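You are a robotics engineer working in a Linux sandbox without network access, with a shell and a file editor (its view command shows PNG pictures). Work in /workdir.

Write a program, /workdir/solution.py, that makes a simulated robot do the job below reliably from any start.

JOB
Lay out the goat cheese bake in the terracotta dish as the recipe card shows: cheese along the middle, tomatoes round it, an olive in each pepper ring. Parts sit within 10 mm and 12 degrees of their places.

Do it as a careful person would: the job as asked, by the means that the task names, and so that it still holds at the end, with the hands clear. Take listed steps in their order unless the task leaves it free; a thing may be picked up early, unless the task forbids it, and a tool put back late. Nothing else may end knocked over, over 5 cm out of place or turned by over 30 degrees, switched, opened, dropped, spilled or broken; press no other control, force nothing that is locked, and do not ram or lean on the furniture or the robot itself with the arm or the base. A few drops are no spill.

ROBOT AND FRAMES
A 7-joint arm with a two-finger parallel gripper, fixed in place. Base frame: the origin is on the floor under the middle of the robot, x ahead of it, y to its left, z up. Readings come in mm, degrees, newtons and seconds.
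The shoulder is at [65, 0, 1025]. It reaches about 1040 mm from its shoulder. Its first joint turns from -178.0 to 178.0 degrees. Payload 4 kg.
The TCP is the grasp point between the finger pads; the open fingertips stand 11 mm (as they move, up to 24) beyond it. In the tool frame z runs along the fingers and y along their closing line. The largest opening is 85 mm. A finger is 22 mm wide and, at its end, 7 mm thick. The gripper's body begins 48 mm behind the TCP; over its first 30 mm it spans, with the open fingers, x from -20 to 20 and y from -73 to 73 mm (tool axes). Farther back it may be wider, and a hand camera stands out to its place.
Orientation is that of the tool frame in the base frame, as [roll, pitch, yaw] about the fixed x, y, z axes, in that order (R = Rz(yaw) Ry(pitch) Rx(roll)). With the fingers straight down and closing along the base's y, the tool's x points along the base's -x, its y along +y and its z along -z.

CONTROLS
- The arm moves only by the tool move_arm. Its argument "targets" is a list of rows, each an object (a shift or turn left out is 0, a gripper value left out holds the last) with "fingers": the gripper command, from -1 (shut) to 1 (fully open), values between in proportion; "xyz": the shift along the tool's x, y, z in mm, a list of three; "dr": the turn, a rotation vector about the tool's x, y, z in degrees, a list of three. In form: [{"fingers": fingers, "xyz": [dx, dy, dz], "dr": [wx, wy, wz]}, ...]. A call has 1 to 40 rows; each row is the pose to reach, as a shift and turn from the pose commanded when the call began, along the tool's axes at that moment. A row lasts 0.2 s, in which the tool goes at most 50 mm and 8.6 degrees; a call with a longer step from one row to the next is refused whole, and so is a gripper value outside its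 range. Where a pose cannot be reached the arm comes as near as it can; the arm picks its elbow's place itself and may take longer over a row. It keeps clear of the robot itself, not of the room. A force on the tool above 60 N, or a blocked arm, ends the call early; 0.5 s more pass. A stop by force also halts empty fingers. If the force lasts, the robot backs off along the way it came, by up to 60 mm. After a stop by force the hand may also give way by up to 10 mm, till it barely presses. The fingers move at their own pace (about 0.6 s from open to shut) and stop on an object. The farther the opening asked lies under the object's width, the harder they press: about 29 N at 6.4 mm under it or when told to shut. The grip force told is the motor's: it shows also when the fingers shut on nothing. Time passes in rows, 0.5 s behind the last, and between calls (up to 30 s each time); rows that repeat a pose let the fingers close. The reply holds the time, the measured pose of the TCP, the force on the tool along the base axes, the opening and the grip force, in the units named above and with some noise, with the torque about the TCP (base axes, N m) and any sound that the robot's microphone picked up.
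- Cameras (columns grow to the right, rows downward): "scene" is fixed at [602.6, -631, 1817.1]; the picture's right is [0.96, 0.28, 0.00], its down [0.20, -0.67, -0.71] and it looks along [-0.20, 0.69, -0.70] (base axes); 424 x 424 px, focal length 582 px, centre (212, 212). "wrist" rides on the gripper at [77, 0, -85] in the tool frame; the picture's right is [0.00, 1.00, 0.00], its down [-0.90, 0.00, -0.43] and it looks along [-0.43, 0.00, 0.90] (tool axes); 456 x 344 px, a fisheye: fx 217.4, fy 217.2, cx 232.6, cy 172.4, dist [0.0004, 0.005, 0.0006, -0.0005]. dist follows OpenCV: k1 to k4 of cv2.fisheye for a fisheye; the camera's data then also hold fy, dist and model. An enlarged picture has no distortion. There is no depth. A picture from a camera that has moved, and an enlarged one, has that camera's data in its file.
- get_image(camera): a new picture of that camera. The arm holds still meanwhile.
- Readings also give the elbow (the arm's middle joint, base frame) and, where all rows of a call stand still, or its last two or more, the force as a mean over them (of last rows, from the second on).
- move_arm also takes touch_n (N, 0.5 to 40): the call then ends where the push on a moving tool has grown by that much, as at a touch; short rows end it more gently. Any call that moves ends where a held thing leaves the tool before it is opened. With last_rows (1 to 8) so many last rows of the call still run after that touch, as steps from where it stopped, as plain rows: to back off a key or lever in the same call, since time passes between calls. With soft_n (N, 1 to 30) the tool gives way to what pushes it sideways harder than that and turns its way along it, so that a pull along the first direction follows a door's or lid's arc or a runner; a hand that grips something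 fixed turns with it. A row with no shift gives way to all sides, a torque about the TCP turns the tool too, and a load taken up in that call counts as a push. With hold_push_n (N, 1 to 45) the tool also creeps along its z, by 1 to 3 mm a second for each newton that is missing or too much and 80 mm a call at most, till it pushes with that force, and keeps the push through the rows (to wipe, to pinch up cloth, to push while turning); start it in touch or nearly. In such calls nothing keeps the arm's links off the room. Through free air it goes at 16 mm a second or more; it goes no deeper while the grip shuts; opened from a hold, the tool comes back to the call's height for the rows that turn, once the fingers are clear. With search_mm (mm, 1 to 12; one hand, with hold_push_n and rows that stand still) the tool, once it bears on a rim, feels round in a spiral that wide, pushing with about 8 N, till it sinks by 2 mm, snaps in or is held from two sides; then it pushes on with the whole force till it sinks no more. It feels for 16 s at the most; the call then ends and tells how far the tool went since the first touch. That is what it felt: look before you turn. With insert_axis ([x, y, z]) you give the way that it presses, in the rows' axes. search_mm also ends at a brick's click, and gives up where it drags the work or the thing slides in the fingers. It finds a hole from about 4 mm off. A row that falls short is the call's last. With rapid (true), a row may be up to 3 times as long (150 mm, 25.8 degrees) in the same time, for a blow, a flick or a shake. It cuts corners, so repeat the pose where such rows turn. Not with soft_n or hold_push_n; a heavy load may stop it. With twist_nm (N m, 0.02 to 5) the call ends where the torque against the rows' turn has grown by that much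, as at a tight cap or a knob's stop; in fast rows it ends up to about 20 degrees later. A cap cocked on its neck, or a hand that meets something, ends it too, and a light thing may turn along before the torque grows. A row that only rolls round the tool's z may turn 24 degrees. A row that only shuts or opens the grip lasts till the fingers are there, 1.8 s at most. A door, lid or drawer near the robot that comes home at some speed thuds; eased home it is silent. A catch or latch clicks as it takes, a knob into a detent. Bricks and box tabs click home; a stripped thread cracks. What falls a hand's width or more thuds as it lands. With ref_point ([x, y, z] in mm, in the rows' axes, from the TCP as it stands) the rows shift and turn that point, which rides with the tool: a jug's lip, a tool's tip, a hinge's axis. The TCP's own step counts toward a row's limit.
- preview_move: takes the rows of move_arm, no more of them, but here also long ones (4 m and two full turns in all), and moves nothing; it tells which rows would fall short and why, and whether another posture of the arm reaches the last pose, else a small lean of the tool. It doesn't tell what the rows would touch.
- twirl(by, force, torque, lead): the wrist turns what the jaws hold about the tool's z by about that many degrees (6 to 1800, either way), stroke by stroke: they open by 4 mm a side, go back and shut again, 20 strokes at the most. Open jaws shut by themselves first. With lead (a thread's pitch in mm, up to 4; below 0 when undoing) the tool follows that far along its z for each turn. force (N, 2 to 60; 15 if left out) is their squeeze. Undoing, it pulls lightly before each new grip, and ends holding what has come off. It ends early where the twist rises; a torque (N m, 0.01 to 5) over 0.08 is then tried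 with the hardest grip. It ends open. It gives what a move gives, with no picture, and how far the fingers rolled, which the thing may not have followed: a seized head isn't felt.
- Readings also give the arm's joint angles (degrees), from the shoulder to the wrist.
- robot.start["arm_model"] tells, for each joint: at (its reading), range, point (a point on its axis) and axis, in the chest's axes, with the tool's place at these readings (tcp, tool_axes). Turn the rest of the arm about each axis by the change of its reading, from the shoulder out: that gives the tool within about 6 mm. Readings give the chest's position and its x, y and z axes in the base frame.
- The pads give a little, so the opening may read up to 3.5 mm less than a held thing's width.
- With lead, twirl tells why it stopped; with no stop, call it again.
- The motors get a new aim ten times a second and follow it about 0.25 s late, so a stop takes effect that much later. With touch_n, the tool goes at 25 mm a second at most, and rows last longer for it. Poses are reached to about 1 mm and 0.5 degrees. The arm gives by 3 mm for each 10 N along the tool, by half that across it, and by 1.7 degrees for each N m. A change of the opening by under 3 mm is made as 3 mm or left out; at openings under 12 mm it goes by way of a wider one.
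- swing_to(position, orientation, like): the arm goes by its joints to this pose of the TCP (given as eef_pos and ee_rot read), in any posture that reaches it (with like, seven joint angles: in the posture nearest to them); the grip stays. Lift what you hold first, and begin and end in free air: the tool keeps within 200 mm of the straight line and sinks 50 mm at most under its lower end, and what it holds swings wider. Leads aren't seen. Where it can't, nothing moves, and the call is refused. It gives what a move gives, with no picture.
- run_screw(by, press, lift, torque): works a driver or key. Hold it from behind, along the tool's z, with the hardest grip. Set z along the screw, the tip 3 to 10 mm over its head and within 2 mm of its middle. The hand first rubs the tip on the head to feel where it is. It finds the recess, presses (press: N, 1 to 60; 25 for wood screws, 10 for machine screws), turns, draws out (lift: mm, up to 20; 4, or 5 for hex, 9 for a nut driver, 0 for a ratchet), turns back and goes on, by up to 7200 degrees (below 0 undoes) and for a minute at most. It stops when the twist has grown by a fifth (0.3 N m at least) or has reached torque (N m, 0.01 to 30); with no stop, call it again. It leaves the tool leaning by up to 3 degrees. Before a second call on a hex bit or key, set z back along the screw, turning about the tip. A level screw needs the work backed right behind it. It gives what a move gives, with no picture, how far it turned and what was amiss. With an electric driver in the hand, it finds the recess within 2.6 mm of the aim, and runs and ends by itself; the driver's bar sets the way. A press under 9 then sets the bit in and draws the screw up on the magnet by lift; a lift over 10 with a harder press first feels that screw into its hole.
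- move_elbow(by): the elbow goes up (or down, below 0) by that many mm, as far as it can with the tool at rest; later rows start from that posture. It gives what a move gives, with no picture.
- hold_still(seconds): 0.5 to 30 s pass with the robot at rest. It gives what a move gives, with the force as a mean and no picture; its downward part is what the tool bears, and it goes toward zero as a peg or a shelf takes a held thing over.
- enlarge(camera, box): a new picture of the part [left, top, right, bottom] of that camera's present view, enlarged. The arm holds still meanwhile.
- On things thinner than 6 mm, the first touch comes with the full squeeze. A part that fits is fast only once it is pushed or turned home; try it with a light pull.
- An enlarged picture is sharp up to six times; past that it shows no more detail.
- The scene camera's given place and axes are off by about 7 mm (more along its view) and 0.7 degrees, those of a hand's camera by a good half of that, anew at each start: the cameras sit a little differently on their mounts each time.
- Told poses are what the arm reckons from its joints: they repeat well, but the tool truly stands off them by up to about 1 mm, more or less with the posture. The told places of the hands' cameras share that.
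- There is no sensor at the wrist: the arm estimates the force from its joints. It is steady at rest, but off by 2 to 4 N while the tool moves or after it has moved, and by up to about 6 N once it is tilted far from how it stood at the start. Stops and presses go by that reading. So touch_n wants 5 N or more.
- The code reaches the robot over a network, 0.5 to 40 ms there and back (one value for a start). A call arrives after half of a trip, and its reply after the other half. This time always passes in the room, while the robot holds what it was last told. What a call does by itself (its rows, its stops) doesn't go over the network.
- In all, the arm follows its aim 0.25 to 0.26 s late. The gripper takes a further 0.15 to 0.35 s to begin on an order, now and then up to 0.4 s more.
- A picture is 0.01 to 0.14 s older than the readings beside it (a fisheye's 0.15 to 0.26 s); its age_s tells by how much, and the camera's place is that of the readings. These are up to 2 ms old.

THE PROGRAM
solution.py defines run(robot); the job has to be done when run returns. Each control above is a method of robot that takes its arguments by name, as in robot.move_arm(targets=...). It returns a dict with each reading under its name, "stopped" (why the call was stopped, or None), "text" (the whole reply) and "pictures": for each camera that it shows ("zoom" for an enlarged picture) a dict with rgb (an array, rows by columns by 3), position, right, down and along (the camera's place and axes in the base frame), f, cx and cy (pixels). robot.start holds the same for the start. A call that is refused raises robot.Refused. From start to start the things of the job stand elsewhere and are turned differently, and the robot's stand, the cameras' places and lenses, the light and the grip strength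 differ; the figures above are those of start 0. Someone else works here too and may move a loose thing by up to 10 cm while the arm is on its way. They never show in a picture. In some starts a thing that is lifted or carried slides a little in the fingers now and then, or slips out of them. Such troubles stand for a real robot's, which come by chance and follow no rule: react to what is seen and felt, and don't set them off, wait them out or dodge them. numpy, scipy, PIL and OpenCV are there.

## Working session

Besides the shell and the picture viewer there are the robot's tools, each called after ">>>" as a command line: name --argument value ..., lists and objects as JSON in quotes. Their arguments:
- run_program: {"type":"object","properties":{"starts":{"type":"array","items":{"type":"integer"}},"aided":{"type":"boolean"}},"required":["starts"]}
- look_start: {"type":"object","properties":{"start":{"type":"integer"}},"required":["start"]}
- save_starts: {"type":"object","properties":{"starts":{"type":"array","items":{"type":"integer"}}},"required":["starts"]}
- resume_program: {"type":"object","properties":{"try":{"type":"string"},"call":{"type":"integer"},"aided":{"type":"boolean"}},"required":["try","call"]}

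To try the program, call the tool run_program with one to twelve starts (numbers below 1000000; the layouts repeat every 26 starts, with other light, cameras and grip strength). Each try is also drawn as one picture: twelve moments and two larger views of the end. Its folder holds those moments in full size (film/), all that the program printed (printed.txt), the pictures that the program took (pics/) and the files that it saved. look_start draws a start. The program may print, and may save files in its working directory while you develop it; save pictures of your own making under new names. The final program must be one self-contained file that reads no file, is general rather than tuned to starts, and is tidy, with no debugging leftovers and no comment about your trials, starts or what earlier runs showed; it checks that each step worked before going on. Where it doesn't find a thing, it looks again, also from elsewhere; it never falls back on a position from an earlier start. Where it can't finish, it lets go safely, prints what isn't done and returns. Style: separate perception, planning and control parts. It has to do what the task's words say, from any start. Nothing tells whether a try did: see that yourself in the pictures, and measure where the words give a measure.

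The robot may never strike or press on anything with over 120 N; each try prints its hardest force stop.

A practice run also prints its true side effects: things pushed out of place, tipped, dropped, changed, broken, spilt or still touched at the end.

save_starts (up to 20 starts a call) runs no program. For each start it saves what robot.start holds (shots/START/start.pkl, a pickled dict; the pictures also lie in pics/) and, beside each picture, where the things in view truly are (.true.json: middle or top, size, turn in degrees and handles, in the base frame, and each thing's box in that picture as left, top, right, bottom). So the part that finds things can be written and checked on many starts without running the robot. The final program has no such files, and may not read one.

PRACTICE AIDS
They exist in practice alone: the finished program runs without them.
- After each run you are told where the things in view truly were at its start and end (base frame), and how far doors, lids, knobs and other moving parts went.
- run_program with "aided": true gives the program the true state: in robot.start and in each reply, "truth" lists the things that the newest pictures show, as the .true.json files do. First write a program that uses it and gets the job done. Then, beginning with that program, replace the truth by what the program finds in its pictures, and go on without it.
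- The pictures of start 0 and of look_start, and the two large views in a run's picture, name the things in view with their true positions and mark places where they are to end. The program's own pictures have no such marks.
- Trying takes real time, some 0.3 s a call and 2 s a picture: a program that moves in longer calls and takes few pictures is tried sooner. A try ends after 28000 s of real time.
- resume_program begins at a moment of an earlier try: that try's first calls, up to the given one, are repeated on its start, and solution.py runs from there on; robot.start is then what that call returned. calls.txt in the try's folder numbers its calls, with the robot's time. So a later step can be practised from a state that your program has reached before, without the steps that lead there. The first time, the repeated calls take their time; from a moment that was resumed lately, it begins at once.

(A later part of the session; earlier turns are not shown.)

```bash
cd /workdir; cat src/b_perception.py src/e_control.py
```

```text
# ======================================================================================
# Perception: pictures
# ======================================================================================

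@dataclass(frozen=True, eq=False)
class View:
    """A picture with the camera's frame and, for the wrist camera, the hand in front of it.

    Its tones are logarithmic, so that shade and exposure hardly change the first two:
    redness (R over G), yellowness (G over B) and lightness (G).
    """
    picture: dict
    tones: np.ndarray
    eye: Frame
    tool: Frame = None
    opening: float = 0.0

    @staticmethod
    def of(picture, tool=None, opening=0.0):
        red, green, blue = cv2.split(np.log(picture["rgb"].astype(np.float32) + 8))
        axes = np.column_stack([picture["right"], picture["down"], picture["along"]])
        return View(picture, cv2.merge([red - green, green - blue, green]),
                    Frame(np.array(picture["position"], float), axes), tool, opening)

    def remounted(self, mount):
        return replace(self, eye=self.eye @ mount)

    def project(self, points):
        lens, local = self.picture, self.eye.inner(points)
        aside = np.linalg.norm(local[..., :2], axis=-1, keepdims=True) + 1e-9
        angle = np.arctan2(aside, local[..., 2:])
        if lens.get("model") == "fisheye":
            radius = angle * np.polyval([*lens["dist"][::-1], 1], angle ** 2)
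        else:
            radius = np.tan(np.minimum(angle, 1.5))
        focal = [lens["f"], lens.get("fy", lens["f"])]
        return local[..., :2] / aside * radius * focal + [lens["cx"], lens["cy"]]

    def pixels_per_mm(self, point):
        return self.picture["f"] / np.linalg.norm(point - self.eye.origin)

    def shows(self, points):
        """Whether these points are in the picture and not behind the hand."""
        pixels = self.project(points)
        shown = np.all((pixels > 3) & (pixels < np.array(self.tones.shape[1::-1]) - 4), -1)
        if self.tool is None:
            return shown
        shown &= unit(self.eye.inner(points))[..., 2] > 0.55
        eye = self.tool.inner(self.eye.origin)
        ray = self.tool.inner(points) - eye
        for face in (12, 0, -12):
            share = (face - eye[0]) / np.minimum(ray[..., 0], -1e-6)
            aside = np.abs(eye[1] + share * ray[..., 1]) - self.opening / 2
            behind = fingertip(self.opening) - eye[2] - share * ray[..., 2]
            on_finger = (behind > -3) & (aside > -2) & (aside < finger_thickness(behind + 6) + 6)
            shown &= ~((share < 1) & (on_finger | (behind > 48)))
        return shown


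def sample(image, pixels):
    """The image's values at these pixels, given as an array of any shape by 2."""
    flat = pixels.reshape(-1, 2).astype(np.float32)
    rows = np.resize(flat, (len(flat) // 1024 + 1, 1024, 2))
    values = cv2.remap(image, rows, None, cv2.INTER_LINEAR, borderMode=cv2.BORDER_REPLICATE)
    values = values.reshape(-1, *image.shape[2:])[:len(flat)]
    return values.reshape(pixels.shape[:-1] + image.shape[2:])


def ramp(values, low, high):
    return np.clip((values - low) / (high - low), 0, 1).astype(np.float32)


def slopes(image, blur):
    """The image's gradient as complex numbers."""
    smooth = cv2.GaussianBlur(image, (0, 0), blur)
    return (cv2.Sobel(smooth, -1, 1, 0) + 1j * cv2.Sobel(smooth, -1, 0, 1)) / 8


# ======================================================================================
# Perception: finding things roughly
# ======================================================================================

LEAST_LIKENESS = {CHEESE: 0.42, TOMATO: 0.45, RING: 0.25, OLIVE: 0.4}
SURE_LIKENESS = {CHEESE: 0.6, TOMATO: 0.7, RING: 0.5, OLIVE: 0.62}


def find_card(view):
    """The frame of the recipe card, a white sloping rectangle, or None."""
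    white = view.picture["rgb"].min(2).astype(np.float32)
    white = np.minimum(white / np.percentile(white, 97), 1)

    def border(poses, inset):
        across = np.linspace(-1, 1, 9) * (CARD_WIDTH / 2 - 20)
        along = np.linspace(20, CARD_LENGTH - 20, 7)
        u, v = np.r_[grid(across, [inset, CARD_LENGTH - inset]),
                     grid(np.array([-1, 1]) * (CARD_WIDTH / 2 - inset), along)].T
        flat = poses[:, :1] + 1j * poses[:, 1:2] + np.exp(1j * np.radians(poses[:, 2:])) * (
            v * np.cos(CARD_SLOPE) + 1j * u)
        height = np.broadcast_to(TABLE_Z + 3 + v * np.sin(CARD_SLOPE), flat.shape)
        return np.stack([flat.real, flat.imag, height], -1)

    def best(poses, image, inset):
        inside, outside = (border(poses, side * inset) for side in (1, -1))
        step = sample(image, view.project(inside)) - sample(image, view.project(outside))
        scores = (np.clip(step, -0.35, 0.35) * (view.shows(inside) & view.shows(outside))).mean(1)
        return poses[scores.argmax()], scores.max()

    poses = np.array([[*(SHOULDER + radius * heading(side))[:2], side + skew]
                      for radius in range(450, 1000, 20)
                      for side in np.arange(-105, 105, np.degrees(20 / radius))
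                      for skew in range(-35, 36, 5)])
    blank = cv2.GaussianBlur(cv2.morphologyEx(white, cv2.MORPH_CLOSE, np.ones((7, 7))), (0, 0), 2)
    pose, score = best(poses, blank, 18)
    for inset, step in ((10, 4), (5, 1.5)):
        nearby = grid(*[np.arange(-6, 7)] * 3) * [step, step, step / 4]
        pose, score = best(pose + nearby, white, inset)
    return Frame.level(pose[0], pose[1], TABLE_Z + 3, pose[2]) if score > 0.1 else None


def wood_tone(view, card):
    """The table's colour, taken in front of the card. Other colours are judged against it."""
    points = card.outer(grid(np.arange(-120, -10, 5), np.arange(-450, 450, 5), [0]))
    tones = sample(view.tones, view.project(points[view.shows(points)]))
    return (np.median(tones, 0) * [1, 1, 0]).astype(np.float32)


@dataclass(frozen=True, eq=False)
class TopView:
    """A square of the table, redrawn from one picture as if seen from straight above."""
    CELL = 2.0
    points: np.ndarray
    tones: np.ndarray
    shown: np.ndarray

    @staticmethod
    def of(view, centre, reach, height, card, wood):
        steps = np.arange(-reach, reach + 1, TopView.CELL)
        x, y = np.meshgrid(centre[0] + steps, centre[1] + steps)
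        points = np.stack([x, y, np.full_like(x, height)], -1)
        shown = view.shows(points)
        for share in (0, 0.15, 0.3, 0.45):
            shown &= card_distance(card, points + share * (view.eye.origin - points)) > 8
        blur = max(0.3, 0.5 * TopView.CELL * view.pixels_per_mm(centre))
        tones = sample(cv2.GaussianBlur(view.tones, (0, 0), blur), view.project(points))
        return TopView(points, tones - wood, shown)

    @staticmethod
    def band(inner, outer):
        reach = int(outer / TopView.CELL)
        y, x = np.mgrid[-reach:reach + 1, -reach:reach + 1] * TopView.CELL
        return (np.hypot(x, y) >= inner) & (np.hypot(x, y) <= outer), x + 1j * y

    def mean(self, image, inner, outer):
        """The image's mean between two distances from each cell."""
        band, _ = self.band(inner, outer)
        return cv2.filter2D(image.astype(np.float32), -1, band / band.sum())

    def morph(self, image, operation, radius):
        return cv2.morphologyEx(image.astype(np.float32), operation,
                                self.band(0, radius)[0].astype(np.uint8))

    @cached_property
    def edges(self):
        """The direction across any edge at each cell, as a complex number squared."""
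        square = (slopes(self.tones, 0.7) ** 2).sum(-1)
        return square / (np.abs(square) + 0.012 ** 2) * self.shown

    def follows(self, band, across):
        """How well the edges round each cell follow a band with these directions across it."""
        wanted = band * np.exp(2j * np.angle(across)) / band.sum()
        return (cv2.filter2D(self.edges.real, -1, wanted.real)
                + cv2.filter2D(self.edges.imag, -1, wanted.imag))

    def roundness(self, radius):
        return self.follows(*self.band(radius - 2.5, radius + 2.5))

    def squareness(self, length, width):
        """How well the edges round each cell follow such a rectangle, turned any way."""
        scores, offset = [], self.band(0, length / 2 + 4)[1]
        for along in np.exp(1j * np.radians(range(0, 180, 15))):
            local = offset / along
            past_end, past_side = np.abs(local.real) - length / 2, np.abs(local.imag) - width / 2
            scores.append(self.follows(np.abs(np.maximum(past_end, past_side)) <= 2.5,
                                       along * np.where(past_end > past_side, 1, 1j)))
        return np.max(scores, 0)

    def likeness(self, kind):
        """How much each cell looks like the middle of such a part, up to about 1."""
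        red, yellow, light = cv2.split(self.tones)
        green = ramp(yellow - red, 0.08, 0.22) * ramp(light, 3.0, 3.5) * self.shown
        no_ring = ramp(-self.mean(green, 10, 22), -0.25, -0.1)
        if kind == CHEESE:
            white = ramp(-red - yellow, 0.06, 0.18) * ramp(light, 4.2, 4.5)
            flat_or_on_edge = np.maximum(self.roundness(24), 0.8 * self.squareness(48, 20))
            return flat_or_on_edge * ramp(self.mean(white, 0, 19), 0.1, 0.5) * no_ring
        if kind == RING:
            return 1.5 * (self.mean(green, 13, 22) - self.mean(green, 27, 33)
                          - 0.5 * self.mean(green, 0, 6))
        if kind == TOMATO:
            usual = cv2.medianBlur((255 * ramp(red, 0, 2.55)).astype(np.uint8), 55) / 100
            ripe = ramp(red - usual, 0.15, 0.5) * ramp(red - yellow, 0.15, 0.35) * self.shown
            return self.mean(ripe, 0, 17) - self.mean(ripe, 36, 42)
        dark = ramp(self.morph(light + 0.5 * yellow, cv2.MORPH_BLACKHAT, 16), 0.2, 0.7)
        streak = cv2.dilate(self.mean(dark, 0, 4), self.band(17, 20)[0].astype(np.uint8))
        return ((self.mean(dark, 0, 7) - 0.5 * self.mean(dark, 14, 19) - 0.5 * streak) * no_ring
                * ramp(-self.mean(red + yellow, 0, 6), -0.35, -0.1)
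                * ramp(self.mean(light, 16, 26), 4.0, 4.5))

    def blackness(self):
        """How much each cell looks like the middle of an olive that lies in the sauce."""
        red, yellow, light = cv2.split(self.tones)
        black = (ramp(-self.morph(light + 1.7 * red, cv2.MORPH_OPEN, 4), -4.45, -4.0)
                 * ramp(-red, -0.3, -0.15) * ramp(red - yellow, 0.05, 0.2))
        sauce = self.mean(ramp(red, 0.1, 0.25), 12, 20)
        return (ramp(self.mean(black, 0, 7) - self.mean(black, 13, 18), 0.2, 0.55)
                * ramp(self.roundness(9), 0.2, 0.5) * ramp(sauce, 0.1, 0.3))

    def patches(self, mask, radius):
        """The outlines of the mask's patches, without anything thinner than two radii."""
        solid = self.morph(ndimage.binary_fill_holes(mask), cv2.MORPH_OPEN, radius)
        contours, _ = cv2.findContours(solid.astype(np.uint8), cv2.RETR_EXTERNAL,
                                       cv2.CHAIN_APPROX_NONE)
        return [self.points[cells[:, 0, 1], cells[:, 0, 0], :2].astype(np.float32)
                for cells in contours if len(cells) > 20]


def blend(views, measure, centre, reach, height, card, wood):
    """The mean over the views of a measure of their top views; steep views count most."""
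    total = weights = 0
    for view in views:
        top = TopView.of(view, centre, reach, height, card, wood)
        steepness = unit(view.eye.origin - top.points)[..., 2]
        weight = ramp(top.mean(top.shown, 0, 16), 0.7, 1) * steepness ** 6
        total, weights = total + weight * measure(top), weights + weight
    return top, total / (weights + 0.04)


def find_parts(views, kind, centre, reach, card, wood, dish):
    """Likely places of such parts round a centre, the likeliest first."""
    def likeness(top):
        scores = top.likeness(kind)
        if kind == OLIVE:
            scores = np.maximum(scores, top.blackness() * (rim_distance(dish, top.points) < -8))
        return top.morph(scores, cv2.MORPH_DILATE, 3)

    middle = TABLE_Z + 6 + SIZE[kind][2] / 2
    height = middle + (8 if kind == CHEESE else 0)
    top, scores = blend(views, likeness, centre, reach, height, card, wood)
    scores = cv2.GaussianBlur(scores, (0, 0), 1.5)
    peaks = (scores == ndimage.maximum_filter(scores, 17)) & (scores > LEAST_LIKENESS[kind])
    parts = [Part(kind, Frame.level(*point[:2], middle, 0), score)
             for point, score in zip(top.points[peaks], scores[peaks])]
    return sorted(parts, key=lambda part: -part.score)


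def likeliest(parts, point):
    """Which of these finds is most likely the part that was last seen at this point."""
    def merit(part):
        distance = spacing(part.centre, point)
        return part.score + 0.25 * (distance < 25) - distance / 800

    return max(parts, key=merit)


def apart(part, other):
    """Whether two finds are far enough from each other to be two things."""
    return spacing(part.centre, other.centre) > (SIZE[part.kind][1] + SIZE[other.kind][1]) / 2 - 4


def find_dish(view, centre, card, wood):
    """The frame of the dish, a large red oval, or None. The frame lies on the table."""
    top = TopView.of(view, centre, 450, RIM_Z, card, wood)
    for patch in top.patches(top.shown & (top.tones @ [1, -0.5, 0] > 0.16), 40):
        (x, y), (width, length), angle = cv2.fitEllipse(cv2.convexHull(patch))
        if np.abs(np.array([length, width]) / 2 - DISH_RADII).max() < 30:
            return Frame.level(x, y, TABLE_Z, angle + 90)
    return None


def find_board(views, centre, card, wood):
    """The frame of the cutting board, a rectangle paler than the table, or None."""
    top, pale = blend(views, lambda top: ramp(top.tones @ [-1, -1, 0], 0, 0.45),
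                      centre, 700, BOARD_Z, card, wood)
    pale, points = pale[::2, ::2].astype(np.float32), top.points[::2, ::2]
    cells = grid(*[np.arange(-52, 53)] * 2, [0])[:, [1, 0, 2]] * 2 * TopView.CELL
    best, board = 0.25, None
    for yaw in range(0, 180, 3):
        outside = (np.abs(cells @ turn(UP * yaw))[:, :2] - BOARD_SIZE / 2).max(1).reshape(105, 105)
        border = -np.sign(outside) * (np.abs(outside) < 14)
        scores = cv2.filter2D(pale, -1, 2 * border / np.abs(border).sum())
        if scores.max() > best:
            best, board = scores.max(), Frame.level(*points.reshape(-1, 3)[scores.argmax()], yaw)
    return board


# ======================================================================================
# Control
# ======================================================================================

class Arm:
    """Moves the arm and the fingers, and checks that they did as asked."""
    HOLDING_FORCE = 1.0
    SQUEEZE = {CHEESE: 3.0, RING: 4.6, TOMATO: 6.6, OLIVE: 4.2}  # closing past the width, mm

    def __init__(self, robot):
        self.robot, self.reading = robot, robot.start
        self.aimed_opening = WIDE_OPEN

    @property
    def pose(self):
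        return Frame(np.array(self.reading["eef_pos"], float),
                     Rotation.from_euler("xyz", self.reading["ee_rot"], degrees=True).as_matrix())

    @property
    def opening(self):
        return self.reading["opening"]

    @property
    def holding(self):
        return self.reading["gripper_force"] > self.HOLDING_FORCE

    @property
    def jolted(self):
        """Whether the last move ended early only because the held part gave a little."""
        return self.holding and "left the tool" in (self.reading["stopped"] or "")

    def command(self, control, **arguments):
        try:
            self.reading = control(**arguments)
        except self.robot.Refused as refusal:
            raise Trouble(f"the robot refused: {refusal}") from refusal

    def follow(self, poses, **guard):
        """Pass through the poses. Returns why the arm stopped early, or None."""
        aimed = self.pose
        poses = list(poses)
        while poses:
            batch, poses = poses[:20], poses[20:]
            steps = [aimed.inverse() @ pose for pose in batch + batch[-1:] * (0 if poses else 2)]
            self.command(self.robot.move_arm, targets=[
                {"xyz": step.origin.tolist(), "dr": turn_vector(step.axes).tolist(),
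                 "fingers": self.aimed_opening / 42.5 - 1} for step in steps], **guard)
            if self.reading["stopped"]:
                return self.reading["stopped"]
            aimed = batch[-1]
        return None

    def slide(self, goal, step=30.0, **guard):
        """Go straight to a pose near by. Returns why the arm stopped early, or None."""
        for _ in range(4):
            stop = self.follow(straight_path(self.pose, goal, step), **guard)
            if not self.jolted:
                break
        return stop

    def rise(self, height):
        if self.pose.origin[2] < height - 2:
            self.slide(self.pose.shifted(UP * (height - self.pose.origin[2])))

    def head_for(self, goal, around, step):
        last_joint = self.reading["joint angles"][6]
        now = last_joint + wrap(twist(self.pose) - last_joint)
        stop = self.follow(plan_path(self.pose, now, goal, around, step))
        if stop and not self.jolted:
            raise Trouble(f"stopped on the way: {stop}")

    def travel(self, goal, around, step=40.0):
        """Go to a pose through free air, never lower than the lower end."""
        for _ in range(5):
            self.head_for(goal, around, step)
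            self.turn_shoulder_back(around)
            self.raise_elbow()
            miss = self.pose.inverse() @ goal
            if np.linalg.norm(miss.origin) < 5 and np.linalg.norm(turn_vector(miss.axes)) < 2:
                return
        raise Trouble("the arm did not get there")

    def turn_shoulder_back(self, around):
        """When the elbow passes over the shoulder, the first joint may spin half round and
        would then soon meet its end. Swing it back, high above everything."""
        side = bearing(wrist(self.pose))
        elbow_ahead = (np.array(self.reading["elbow"]) - SHOULDER) @ heading(side)
        if elbow_ahead < 80 or self.reading["joint angles"][1] > 0:
            return
        self.rise(CARRY_Z + 100)
        aloft = Frame(SHOULDER + 430 * heading(side) + 75 * UP, pointing(side, 0 * UP))
        self.head_for(aloft, around, 30)
        if self.pose.origin[2] > SHOULDER[2] + 50:
            with suppress(Trouble):
                self.command(self.robot.swing_to, position=self.reading["eef_pos"],
                             orientation=self.reading["ee_rot"],
                             like=[float(side), 20, 0, 90, 0, 75, 0])

    def raise_elbow(self):
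        """Bring the elbow back up if it has swung aside, where the arm is less exact."""
        line = unit(wrist(self.pose))
        elbow = np.array(self.reading["elbow"]) - SHOULDER
        elbow -= line * (elbow @ line)
        highest = np.linalg.norm(elbow) * np.hypot(*line[:2])
        if elbow[2] < 0.94 * highest:
            self.command(self.robot.move_elbow, by=float(highest - elbow[2]))

    def feel_to(self, goal, step):
        """Go straight to a pose, stopping at a touch. Returns how far short it ended."""
        self.slide(goal, step, touch_n=7)
        return np.linalg.norm(goal.origin - self.pose.origin)

    def open_to(self, opening):
        """Set the fingers and wait till they have come to rest."""
        self.aimed_opening = float(np.clip(opening, 0, WIDE_OPEN))
        self.follow([self.pose])
        self.command(self.robot.hold_still, seconds=0.5)

    def grip(self, kind, width):
        """Close in one stroke on a part of about this width, firmly but not so as to bruise
        it. Returns whether the fingers stopped on it."""
        self.open_to(width - self.SQUEEZE[kind])
        return self.holding and self.opening < width + 3

    def release(self):
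        """Open just enough to free what is held, and draw the fingers back from it."""
        for _ in range(3):
            self.open_to(self.opening + RELEASE_GAP + 2.5)
            if not self.holding:
                break
        self.slide(backed(self.pose, 40), 15)


class Camera:
    """Takes pictures with the wrist camera."""

    def __init__(self, arm):
        self.arm = arm
        self.plain = View.of(arm.robot.start["pictures"]["wrist"])
        self.seat = arm.pose.inverse() @ self.plain.eye
        self.mount = Frame.level(0, 0, 0, 0)

    def view(self, reply, name):
        as_told = View.of(reply["pictures"][name], self.arm.pose, self.arm.opening)
        return as_told.remounted(self.mount)

    def look(self):
        return self.view(self.arm.robot.get_image(camera="wrist"), "wrist")

    def zoom(self, target, radius):
        """An enlarged picture of what lies within a radius of the target."""
        now = replace(self.plain, eye=self.arm.pose @ self.seat)
        size = np.array(now.tones.shape[1::-1])
        angle = np.arctan(radius / np.linalg.norm(target - now.eye.origin))
        half = min(size.min() // 2 - 1, int(now.picture["f"] * angle))
        middle = np.clip(now.project(target), half, size - half).astype(int)
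        box = np.r_[middle - half, middle + half].tolist()
        return self.view(self.arm.robot.enlarge(camera="wrist", box=box), "zoom")
```

```bash
cd /workdir; cat src/c_fitting.py; cat dev/t_right.py; cat dev/t_plan.py | head -60
```

```text
# ======================================================================================
# Perception: fitting outlines
# ======================================================================================

DISH, BOARD, RINGED = "dish", "board", "olive in a ring"
ANGLES = np.linspace(0, 2 * np.pi, 48, endpoint=False)
SPOKES = np.column_stack([np.cos(ANGLES), np.sin(ANGLES), 0 * ANGLES])
LEVEL = 9.0

# What is greater inside a thing than outside, as weights of the tones; None for any change.
# In a ring an olive lies among dark shadows and mirrors the green all round its edge, so
# there it is told by its redness, which ends a little inside its outline.
INSIDE = {CHEESE: None, RING: None, TOMATO: (1, 0.3, -0.2), OLIVE: (-0.5, -0.5, -1),
          RINGED: (1, 0, 0), DISH: (1, 0, 0), BOARD: (-1, -1, 0.5)}
FAINT_EDGE = {CHEESE: 0.008, RING: 0.04, TOMATO: 0.04, OLIVE: 0.05,
              RINGED: 0.02, DISH: 0.02, BOARD: 0.03}
ANY_CHANGE = np.array([1.5, 1.5, 1.0], np.float32)


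def skin(length, flat, radii):
    """Points on the skin of an oblong part, whose flat underside lies `flat` below its axis.
    The radii go by rows from its front end to its back, and in each row once round."""
    steps = np.linspace(0, np.pi, 61)
    radii = np.pad(radii, ((1, 1), (0, 0)))
    radii = CubicSpline(np.linspace(0, np.pi, len(radii)), radii)(steps)
    radii = resample(radii, len(ANGLES), axis=1)
    return np.column_stack([np.repeat(length / 2 * np.cos(steps), len(ANGLES)),
                            (radii * np.cos(ANGLES)).ravel(),
                            np.maximum(radii * np.sin(ANGLES), -flat).ravel()])


SKINS = {TOMATO: skin(61.7, 16.2, [[1.2, 4.6, 4.1, 8.0, 8.3, 7.3, 10.2, 8.8],
                                   [14.0, 13.8, 11.5, 14.3, 15.4, 13.6, 14.0, 16.7],
                                   [17.7, 15.6, 15.3, 16.5, 18.9, 15.4, 11.7, 19.7],
                                   [17.7, 16.4, 15.3, 17.1, 19.0, 18.3, 17.3, 19.8],
                                   [16.7, 15.3, 13.5, 15.7, 16.8, 17.6, 17.8, 17.3],
                                   [13.2, 12.2, 10.2, 12.3, 13.6, 14.2, 15.1, 13.9],
                                   [7.7, 6.7, 4.8, 6.5, 9.1, 9.3, 8.7, 7.5]]),
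         OLIVE: skin(22.84, 8.5, [[4.33, 3.79, 3.75, 4.11, 5.07, 4.82],
                                  [7.47, 6.92, 7.14, 7.71, 8.37, 8.28],
                                  [8.63, 8.09, 8.02, 8.86, 9.44, 9.37],
                                  [7.58, 7.01, 7.17, 7.95, 8.34, 8.34],
                                  [4.77, 3.99, 4.06, 4.39, 5.35, 5.18]])}
SKINS[RINGED] = SKINS[OLIVE] * (1 - 2.4 / np.array(SIZE[OLIVE]))

# The edges of the round parts: radius, height, +1 for an outer edge or -1 for a hole, and
# between which slopes of the view onto the wall there (above 0 from outside) they show.
CIRCLES = {CHEESE: [(23.6, 8.5, 1, -9, 0), (22.4, 10, 1, 0, 9), (23.6, -8.5, 1, 0.1, 9)],
           RING: [(19.4, 5.0, 1, -9, 9), (15.1, 5.0, -1, -9, 9),
                  (20.3, -4.5, 1, 0.2, 9), (15.1, -5.0, -1, -9, -0.25)]}

# How far an outline may differ from the above: all round, then in waves along it.
BUMP_DOUBTS = {CHEESE: [0.2] + [0.7] * 6, RING: [0.2] + [0.7] * 6,
               TOMATO: [0.12], OLIVE: [0.1], RINGED: [0.2]}
FINE_TOLERANCE = {TOMATO: 0.3, OLIVE: 0.12}  # how closely an outline can be matched at best
ROLL_MARGIN = {TOMATO: 0.0, OLIVE: 0.07}  # by how much a rolled fit must beat an upright one


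def looks(kind, centre):
    """What a part looks like where it lies, as a key to the tables above."""
    return RINGED if kind == OLIVE and centre[2] > CHEESE_TOP_Z else kind


def spread(loop, toward):
    """The points of a loop, spaced evenly as seen from this direction."""
    closed = np.r_[loop, loop[:1]]
    run = np.r_[0, np.linalg.norm(np.cross(np.diff(closed, axis=0), toward), axis=1).cumsum()]
    even = np.linspace(0, run[-1], len(loop), endpoint=False)
    return np.column_stack([np.interp(even, run, values) for values in closed.T])


def outline(kind, eye):
    """The edges of a part that show from `eye`: points and their anticlockwise tangents,
    all in the part's own frame."""
    if kind in SKINS:
        toward = unit(eye)
        side = unit(np.cross(toward, [0.6, 0.8, 0.01]))
        outward = SPOKES[:, :2] @ np.array([side, np.cross(toward, side)])
        seen = SKINS[kind] / (np.linalg.norm(eye) - SKINS[kind] @ toward)[:, None]
        points = spread(SKINS[kind][(seen @ outward.T).argmax(0)], toward)
        return points, unit(np.roll(points, -1, 0) - np.roll(points, 1, 0))
    points, tangents, face = [], [], np.copysign(1, eye[2])
    for radius, height, sense, low, high in CIRCLES[kind]:
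        slope = np.clip((SPOKES @ eye - radius) / (abs(eye[2]) + 1e-6), -8, 8)
        spokes = SPOKES[(slope > low) & (slope <= high)]
        points.append(radius * spokes + face * height * UP)
        tangents.append(face * sense * np.cross(UP, spokes))
    if abs(unit(eye)[2]) < 0.7:  # seen from the side, its wall ends in two straight edges
        radius, _, half_height = np.array(SIZE[kind]) / 2
        aside = np.degrees(np.arccos(radius / np.hypot(*eye[:2])))
        for side, height in grid([-1, 1], np.arange(2, 2 * half_height - 1, 2) - half_height):
            points.append([radius * heading(bearing(eye) + side * aside) + height * UP])
            tangents.append([side * UP])
    return np.concatenate(points), np.concatenate(tangents)


def bumped(points, bumps):
    """The points of a part's outline, moved in or out by its own size and unevenness."""
    angle = np.arctan2(points[:, 1], points[:, 0])
    waves = [np.cos(0 * angle)] + [wave(k * angle) for k in (2, 3, 4) for wave in (np.cos, np.sin)]
    return points + unit(points * [1, 1, 0]) * (bumps @ waves[:len(bumps)])[:, None]


def outward_in(view, points, tangents):
    """The pixels of edge points, and the direction out of the thing at each."""
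    pixels = view.project(points)
    along = unit(view.project(points + tangents) - pixels)
    return pixels, along[:, ::-1] * [-1, 1]


@dataclass(frozen=True, eq=False)
class Edges:
    """Where a view shows an edge near each of some expected points, and how clearly."""
    view: View
    pixels: np.ndarray
    outward: np.ndarray
    weights: np.ndarray
    shown: np.ndarray
    scale: float

    @staticmethod
    def near(view, kind, points, tangents, reach):
        pixels, outward = outward_in(view, points, tangents)
        scale = view.pixels_per_mm(points.mean(0))
        steps = int(2 * reach * scale) + 7
        offsets = np.arange(-steps, steps + 1) / 2
        line = pixels[:, None] + outward[:, None] * offsets[:, None]
        along = outward[:, None, ::-1] * [1, -1]
        profile = np.mean([sample(view.tones, line + shift * along) for shift in range(-3, 4)], 0)
        drop = -2 * ndimage.gaussian_filter1d(profile, 2, axis=1, order=1)
        strength = (np.linalg.norm(drop * ANY_CHANGE, axis=-1) if INSIDE[kind] is None
                    else np.maximum(drop @ INSIDE[kind], 0))
        clarity = strength ** 2 / (strength ** 2 + FAINT_EDGE[kind] ** 2)
        peak = strength == ndimage.maximum_filter1d(strength, 7, axis=1)
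        within = np.abs(offsets) <= reach * scale + 0.5
        nearness = np.exp(-(offsets / (reach * scale + 1)) ** 2)
        merit = peak * within * clarity * strength ** 0.3 * nearness
        if kind == DISH:  # the gloss on the rim makes a second edge, a little farther in
            merit *= np.exp(offsets / scale / 3.5)
        rows, best = np.arange(len(points)), merit.argmax(1).clip(1, 2 * steps - 1)
        before, at, after = (strength[rows, best + k] for k in (-1, 0, 1))
        nudge = np.clip((after - before) / (2 * at - before - after + 1e-9) / 4, -0.25, 0.25)
        shown = view.shows(points)
        return Edges(view, pixels + outward * (offsets[best] + nudge)[:, None], outward,
                     clarity[rows, best] * (merit.max(1) > 0) * shown, shown, scale)

    def misses(self, points, view=None):
        """How far these points lie outside the edges that were found, in mm."""
        pixels = (view or self.view).project(points)
        return ((pixels - self.pixels) * self.outward).sum(1) / self.scale


def settle(kind, views, shape, values, doubt, reaches, tolerance, aim=lambda view, values: view):
    """Change the values till the outline that they describe lies on the views' edges.

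    shape(view, values) gives the outline as the view sees it now, as a function that
    returns its points and tangents for any values. `doubt` is how far each value may
    well be off. Returns the values and the share of the outline that lies on edges.
    """
    first = values = np.array(values, float)
    for reach in reaches:
        drawn = [shape(view, values) for view in views]
        found = [Edges.near(aim(view, values), kind, *draw(values), reach)
                 for view, draw in zip(views, drawn)]
        weights = np.concatenate([edges.weights for edges in found])

        def misses(trial):
            return np.concatenate([edges.misses(draw(trial)[0], aim(view, trial))
                                   for view, draw, edges in zip(views, drawn, found)])

        for _ in range(3):
            now = misses(values)
            change = 100 * np.column_stack([misses(values + step) - now
                                            for step in np.diag(doubt) / 100])
            trust = weights / (1 + (now / max(tolerance, reach / 3)) ** 2) ** 2 / tolerance ** 2
            values = values - doubt * np.linalg.solve(
                change.T * trust @ change + np.eye(len(values)),
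                change.T * trust @ now + (values - first) / doubt)
    shown = sum(edges.shown.sum() for edges in found)
    support = weights @ np.exp(-(misses(values) / (2 * tolerance)) ** 2)
    return values, support / max(shown, len(weights) / 2)


def edge_field(view, kind):
    """For each pixel the direction out of the thing, if an edge of it runs near by."""
    faint = FAINT_EDGE[kind]
    if INSIDE[kind] is None:
        square = (slopes(view.tones * ANY_CHANGE, 1.5) ** 2).sum(-1)
        edges = square / (np.abs(square) + faint ** 2)
    else:
        drop = -slopes(view.tones @ np.float32(INSIDE[kind]), 1.0)
        edges = drop * np.abs(drop) / (np.abs(drop) ** 2 + faint ** 2)
    return cv2.merge([edges.real.astype(np.float32), edges.imag.astype(np.float32)])


def likely_frames(views, kind, centre, turns, shifts, count):
    """The best few of all these turns and shifts of a part, judged by the views' edges."""
    kind, scores = looks(kind, centre), np.zeros((len(turns), len(shifts)))
    for view in views:
        edges = cv2.GaussianBlur(edge_field(view, kind), (0, 0), view.pixels_per_mm(centre))
        moves = view.project(centre + shifts) - view.project(centre)
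        for row, axes in zip(scores, turns):
            frame = Frame(centre, axes)
            points, tangents = outline(kind, frame.inner(view.eye.origin))
            pixels, outward = outward_in(view, frame.outer(points), tangents @ axes.T)
            wanted = (outward @ [1, 1j]) ** (2 if INSIDE[kind] is None else 1)
            wanted = np.column_stack([wanted.real, wanted.imag]) / len(points)
            row += sample(edges, pixels + moves[:, None]).reshape(len(shifts), -1) @ wanted.ravel()
    return [Frame(centre + shifts[scores[k].argmax()], turns[k])
            for k in np.argsort(-scores.max(1))[:count]]


def refine_part(views, kind, frame, shift_doubt, turn_doubt, tolerance=0.4, slack=()):
    """Fit a part that is nearly in this frame. The doubts go along the frame's axes.
    With slack, the last view may be off by so much to the right and down."""
    look = looks(kind, frame.origin)
    bumps = slice(6, 6 + len(BUMP_DOUBTS[look]))

    def posed(values):
        return frame @ Frame(values[:3], turn(values[3:6]))

    def shape(view, values):
        points, tangents = outline(look, posed(values).inner(view.eye.origin))

        def draw(trial):
            pose = posed(trial)
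            return pose.outer(bumped(points, trial[bumps])), tangents @ pose.axes.T
        return draw

    def aim(view, values):
        loose = slack and view is views[-1]
        return view.remounted(Frame.level(*values[-2:], 0, 0)) if loose else view

    doubt = np.r_[shift_doubt, turn_doubt, BUMP_DOUBTS[look], slack]
    values, support = settle(look, views, shape, 0 * doubt, doubt, (2.5, 2.5, 2, 1.5, 1),
                             tolerance, aim)
    return Part(kind, posed(values), support)


def recheck_part(views, part):
    """Fit a part again that should still be as it was."""
    yaw_doubt = 0.01 if part.kind in ROUND else 5
    return refine_part(views, part.kind, part.frame, [3, 3, 0.5], [0.01, 0.01, yaw_doubt])


def rested(part, levels):
    """The part laid flat on the nearest of these levels, if it is close to lying so."""
    if part.frame.tilt > LEVEL:
        return part
    height = min(np.array(levels) + SIZE[part.kind][2] / 2, key=lambda z: abs(z - part.centre[2]))
    if abs(height - part.centre[2]) > 8:
        height = max(part.centre[2], TABLE_Z + SIZE[part.kind][2] / 2)
    return replace(part, frame=Frame.level(*part.centre[:2], height, part.frame.yaw))


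def measure_part(views, guess, levels, rises):
    """Fit a part near a guess to close views from different sides.

    `levels` are the surfaces that it may lie on; a round part may lean from one to another.
    `rises` are the heights above the guess that are tried.
    """
    kind, steps = guess.kind, np.arange(-14, 15, 2)
    shift_doubt = [5, 5, 5 if len(rises) > 1 else 0.5]

    def fits(turns, turn_doubt, rises):
        frames = likely_frames(views, kind, guess.centre, turns, grid(steps, steps, rises), 4)
        return [refine_part(views, kind, frame, shift_doubt, turn_doubt) for frame in frames]

    def merit(part):
        off_level = np.abs(np.array(levels) + SIZE[kind][2] / 2 - part.centre[2]).min()
        return part.score + 0.07 * (part.frame.tilt < LEVEL and off_level < 4.5)

    if kind not in ROUND:
        turns = [turn(UP * yaw) for yaw in range(0, 360, 15)]
        found = fits(turns, [0.01, 0.01, 10], rises)
    else:
        found = [fits([np.eye(3)], [0.01] * 3, rises[k:k + 3])[0] for k in range(0, len(rises), 3)]
        if len(levels) > 1:
            turns = [turn(tilt * heading(side)) for tilt, step in ((12, 45), (22, 30), (33, 24))
                     for side in range(0, 360, step)]
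            found += fits(turns, [10, 10, 0.01], rises)
        if len(rises) > 1 and max(map(merit, found)) < 0.75:  # it may have fallen on its edge
            turns = [turn(tilt * heading(side)) for tilt, end in ((54, 360), (72, 360), (90, 180))
                     for side in range(0, end, 15)]
            found += fits(turns, [10, 10, 0.01], rises + (SIZE[kind][0] - SIZE[kind][2]) / 2)
    return rested(max(found, key=merit), levels)


def measure_roll(views, part):
    """An oblong part that was fitted as upright, with its roll if it has rolled over.
    That shows only in fine differences of its outline."""
    def fits(rolls, turn_doubt):
        return [refine_part(views, part.kind, part.frame @ Frame(0 * UP, yawed_and_rolled(*angles)),
                            [3, 3, 3], turn_doubt, FINE_TOLERANCE[part.kind], slack=(1, 1))
                for angles in product((0, 180), rolls)]

    to_beat = max(fit.score for fit in fits([0], [0.01, 0.01, 5])) + ROLL_MARGIN[part.kind]
    rolled = [fit for fit in fits(range(60, 301, 30), [10, 10, 10]) if fit.score > to_beat]
    if not rolled:
        return part
    best = max(rolled, key=attrgetter("score"))
    lying = Part.lying(part.kind, np.r_[best.centre[:2], part.foot],
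                       yawed_and_rolled(best.frame.yaw, best.roll))
    return replace(lying, score=max(part.score, best.score))


def rim_shape(values):
    """The dish's outline for the values x, y and yaw."""
    dish = Frame.level(values[0], values[1], RIM_Z + 0.5, values[2])
    spokes = np.r_[SPOKES, SPOKES @ turn(UP * 180 / len(SPOKES))]
    radii = np.r_[DISH_RADII, 0]
    return dish.outer(spokes * radii), unit(np.cross(UP, spokes) * radii) @ dish.axes.T


def measure_dish(views, dish):
    """Fit the dish's rim. Returns its frame and how well the views bear it out."""
    values, support = settle(DISH, views, lambda *_: rim_shape, [*dish.origin[:2], dish.yaw],
                             np.array([10, 10, 5.0]), (8, 4, 2), 0.5)
    return Frame.level(values[0], values[1], TABLE_Z, values[2]), support


def dish_stands(view, dish):
    """Whether the part of the rim that this view shows is where the dish should be."""
    seen, support = measure_dish([view], dish)
    rim, _ = rim_shape([*seen.origin[:2], seen.yaw])
    shown = view.shows(rim)
    return (support > min(0.38, 0.76 * shown.mean())
            and np.abs(rim_distance(dish, rim[shown])).mean() < 4)


def measure_mount(views, dish):
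    """How the wrist camera sits off its told place, from views of the dish's rim."""
    def mount(values):
        return Frame(values[3:6], turn(values[6:]))

    guess = [*dish.origin[:2], dish.yaw] + [0] * 6
    doubt = np.array([20, 20, 5, 4, 4, 4, 0.5, 0.5, 0.5])
    values, support = settle(DISH, views, lambda *_: rim_shape, guess, doubt, (12, 8, 5, 3, 2), 0.5,
                             lambda view, values: view.remounted(mount(values)))
    return mount(values), Frame.level(values[0], values[1], TABLE_Z, values[2]), support


def measure_board(views, board):
    """Fit the edges of the cutting board."""
    steps = np.linspace(-0.45, 0.45, 16)
    side = np.column_stack([0 * steps + 0.5, steps, 0 * steps])
    points = np.concatenate([side @ turn(UP * 90 * k).T for k in range(4)])
    tangents = np.repeat([heading(90 * k + 90) for k in range(4)], len(steps), 0)

    def draw(values):
        frame = Frame.level(values[0], values[1], BOARD_Z, values[2])
        return frame.outer(points * [*BOARD_SIZE, 0]), tangents @ frame.axes.T

    values, _ = settle(BOARD, views, lambda *_: draw, [*board.origin[:2], board.yaw],
                       np.array([10, 10, 3.0]), (10, 6, 3), 1.0)
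    return Frame.level(values[0], values[1], BOARD_Z, values[2])


from S import *
import json
rng=np.random.default_rng(0)
for s in range(26):
    st=pickle.load(open('shots/%d/start.pkl'%s,'rb'));T=json.load(open('shots/%d/pics/000_scene.true.json'%s))
    T=T if isinstance(T,list) else [v for v in T.values() if isinstance(v,list) and v and isinstance(v[0],dict)][0]
    card=find_card(View.of(st['pictures']['scene']));t=T[0];w=card.yaw-55;dish=Frame.level(*t['centre'][:2],740,w+wrap(t['yaw']-w,180))
    P=[Part(KIND[t['name']],Frame.level(*t['centre'],t['yaw']),1.) for t in T if t['name'] in KIND];out=[]
    for kind,inside in ((OLIVE,0),(OLIVE,0),(TOMATO,0),(TOMATO,1),(TOMATO,2)):
        c=Cook.__new__(Cook);c.card=card;c.dish=dish;c.board=None;c.shunned=[];c.setbacks=[]
        done=[pl for pl in recipe()[:12 if kind==OLIVE else 4]];Q=list(P);c.vacated=[];c.placed={}
        for pl in done:
            p=next(p for p in Q if p.kind==pl.kind);Q.remove(p);c.placed[pl]=Part(pl.kind,pl.frame)
            if abs(p.foot-744)<9 and (p.kind==TOMATO or min(abs(p.foot-740),abs(p.foot-752))<1): c.vacated.append(p)
        K=[p for p in Q if p.kind==kind];p=K[rng.integers(len(K))];Q.remove(p);c.loose={k:[q for q in Q if q.kind==k] for k in SIZE}
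        roll=rng.choice([158,-155,-110,120,64]);u=p.underside;yaw=p.frame.yaw
        if inside: c.vacated.append(p);u=dish.outer([[0,-60,11.3],[40,-77,11.3]][inside-1]);yaw=dish.yaw+[rng.uniform(-25,25),10][inside-1]
        p=Part.lying(kind,u,yawed_and_rolled(yaw,roll));t0=time.time()
        q=plan_parking(p,c.free_spots(p),c.around(c.loose_beside(p)))
        out.append('%s %4d>'%(kind[0],roll)+('NONE' if q.cost==np.inf else '%4d c%2d t%2d/%2d'%(q.result.roll,q.cost,q.pick.tilt,q.put.tilt))+' %2ds'%(time.time()-t0))
    print(s,*out,sep=' | ',flush=True)
from S import *
import json
for s in range(26):
    st=pickle.load(open('shots/%d/start.pkl'%s,'rb'));T=json.load(open('shots/%d/pics/000_scene.true.json'%s))
    T=T if isinstance(T,list) else [v for v in T.values() if isinstance(v,list) and v and isinstance(v[0],dict)][0]
    card=find_card(View.of(st['pictures']['scene']));t=T[0];w=card.yaw-55;dish=Frame.level(*t['centre'][:2],740,w+wrap(t['yaw']-w,180))
    tool=Frame(np.array(st['eef_pos']),Rotation.from_euler('xyz',st['ee_rot'],degrees=True).as_matrix());seat=tool.inverse()@View.of(st['pictures']['wrist']).eye
    P=[Part(KIND[t['name']],Frame.level(*t['centre'],t['yaw'])) for t in T if t['name'] in KIND]
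    c=Cook.__new__(Cook);c.card=card;c.dish=dish;c.board=None;c.placed={};c.shunned=[];c.vacated=[];c.loose={};out=[];t0=time.time()
    for pl in recipe():
        p=next(p for p in P if p.kind==pl.kind);P.remove(p);ar=c.around();G=c.goals(pl)
        try: d=VIEW_DISTANCE[p.kind];plan_view(seat,p.centre+d*UP,p.centre,ar,baseline=.42*d);g=(dish@pl.frame).origin;plan_view(seat,g+d*UP,g,ar,baseline=.42*d)
        except Trouble: out.append('NOVIEW')
        q=plan_placing(p,G,ar);o='%s%.0f'%(pl.kind[0],q.cost)
        if q.cost>c.AWKWARD[pl.kind]: o+='>%.0f'%plan_detour(p,c.free_spots(p),G,ar).cost
        elif pl.kind==TOMATO and s<2: o+='(%.1f %.1f)'%(pl.error((dish.inverse()@q.result.frame))[0],ar.room(q.put.outer(hand_points(42.5))))
        out.append(o);c.placed[pl]=Part(pl.kind,pl.frame);c.vacated.append(p)
    print(s,*out,'%.0fs'%(time.time()-t0),flush=True)
```

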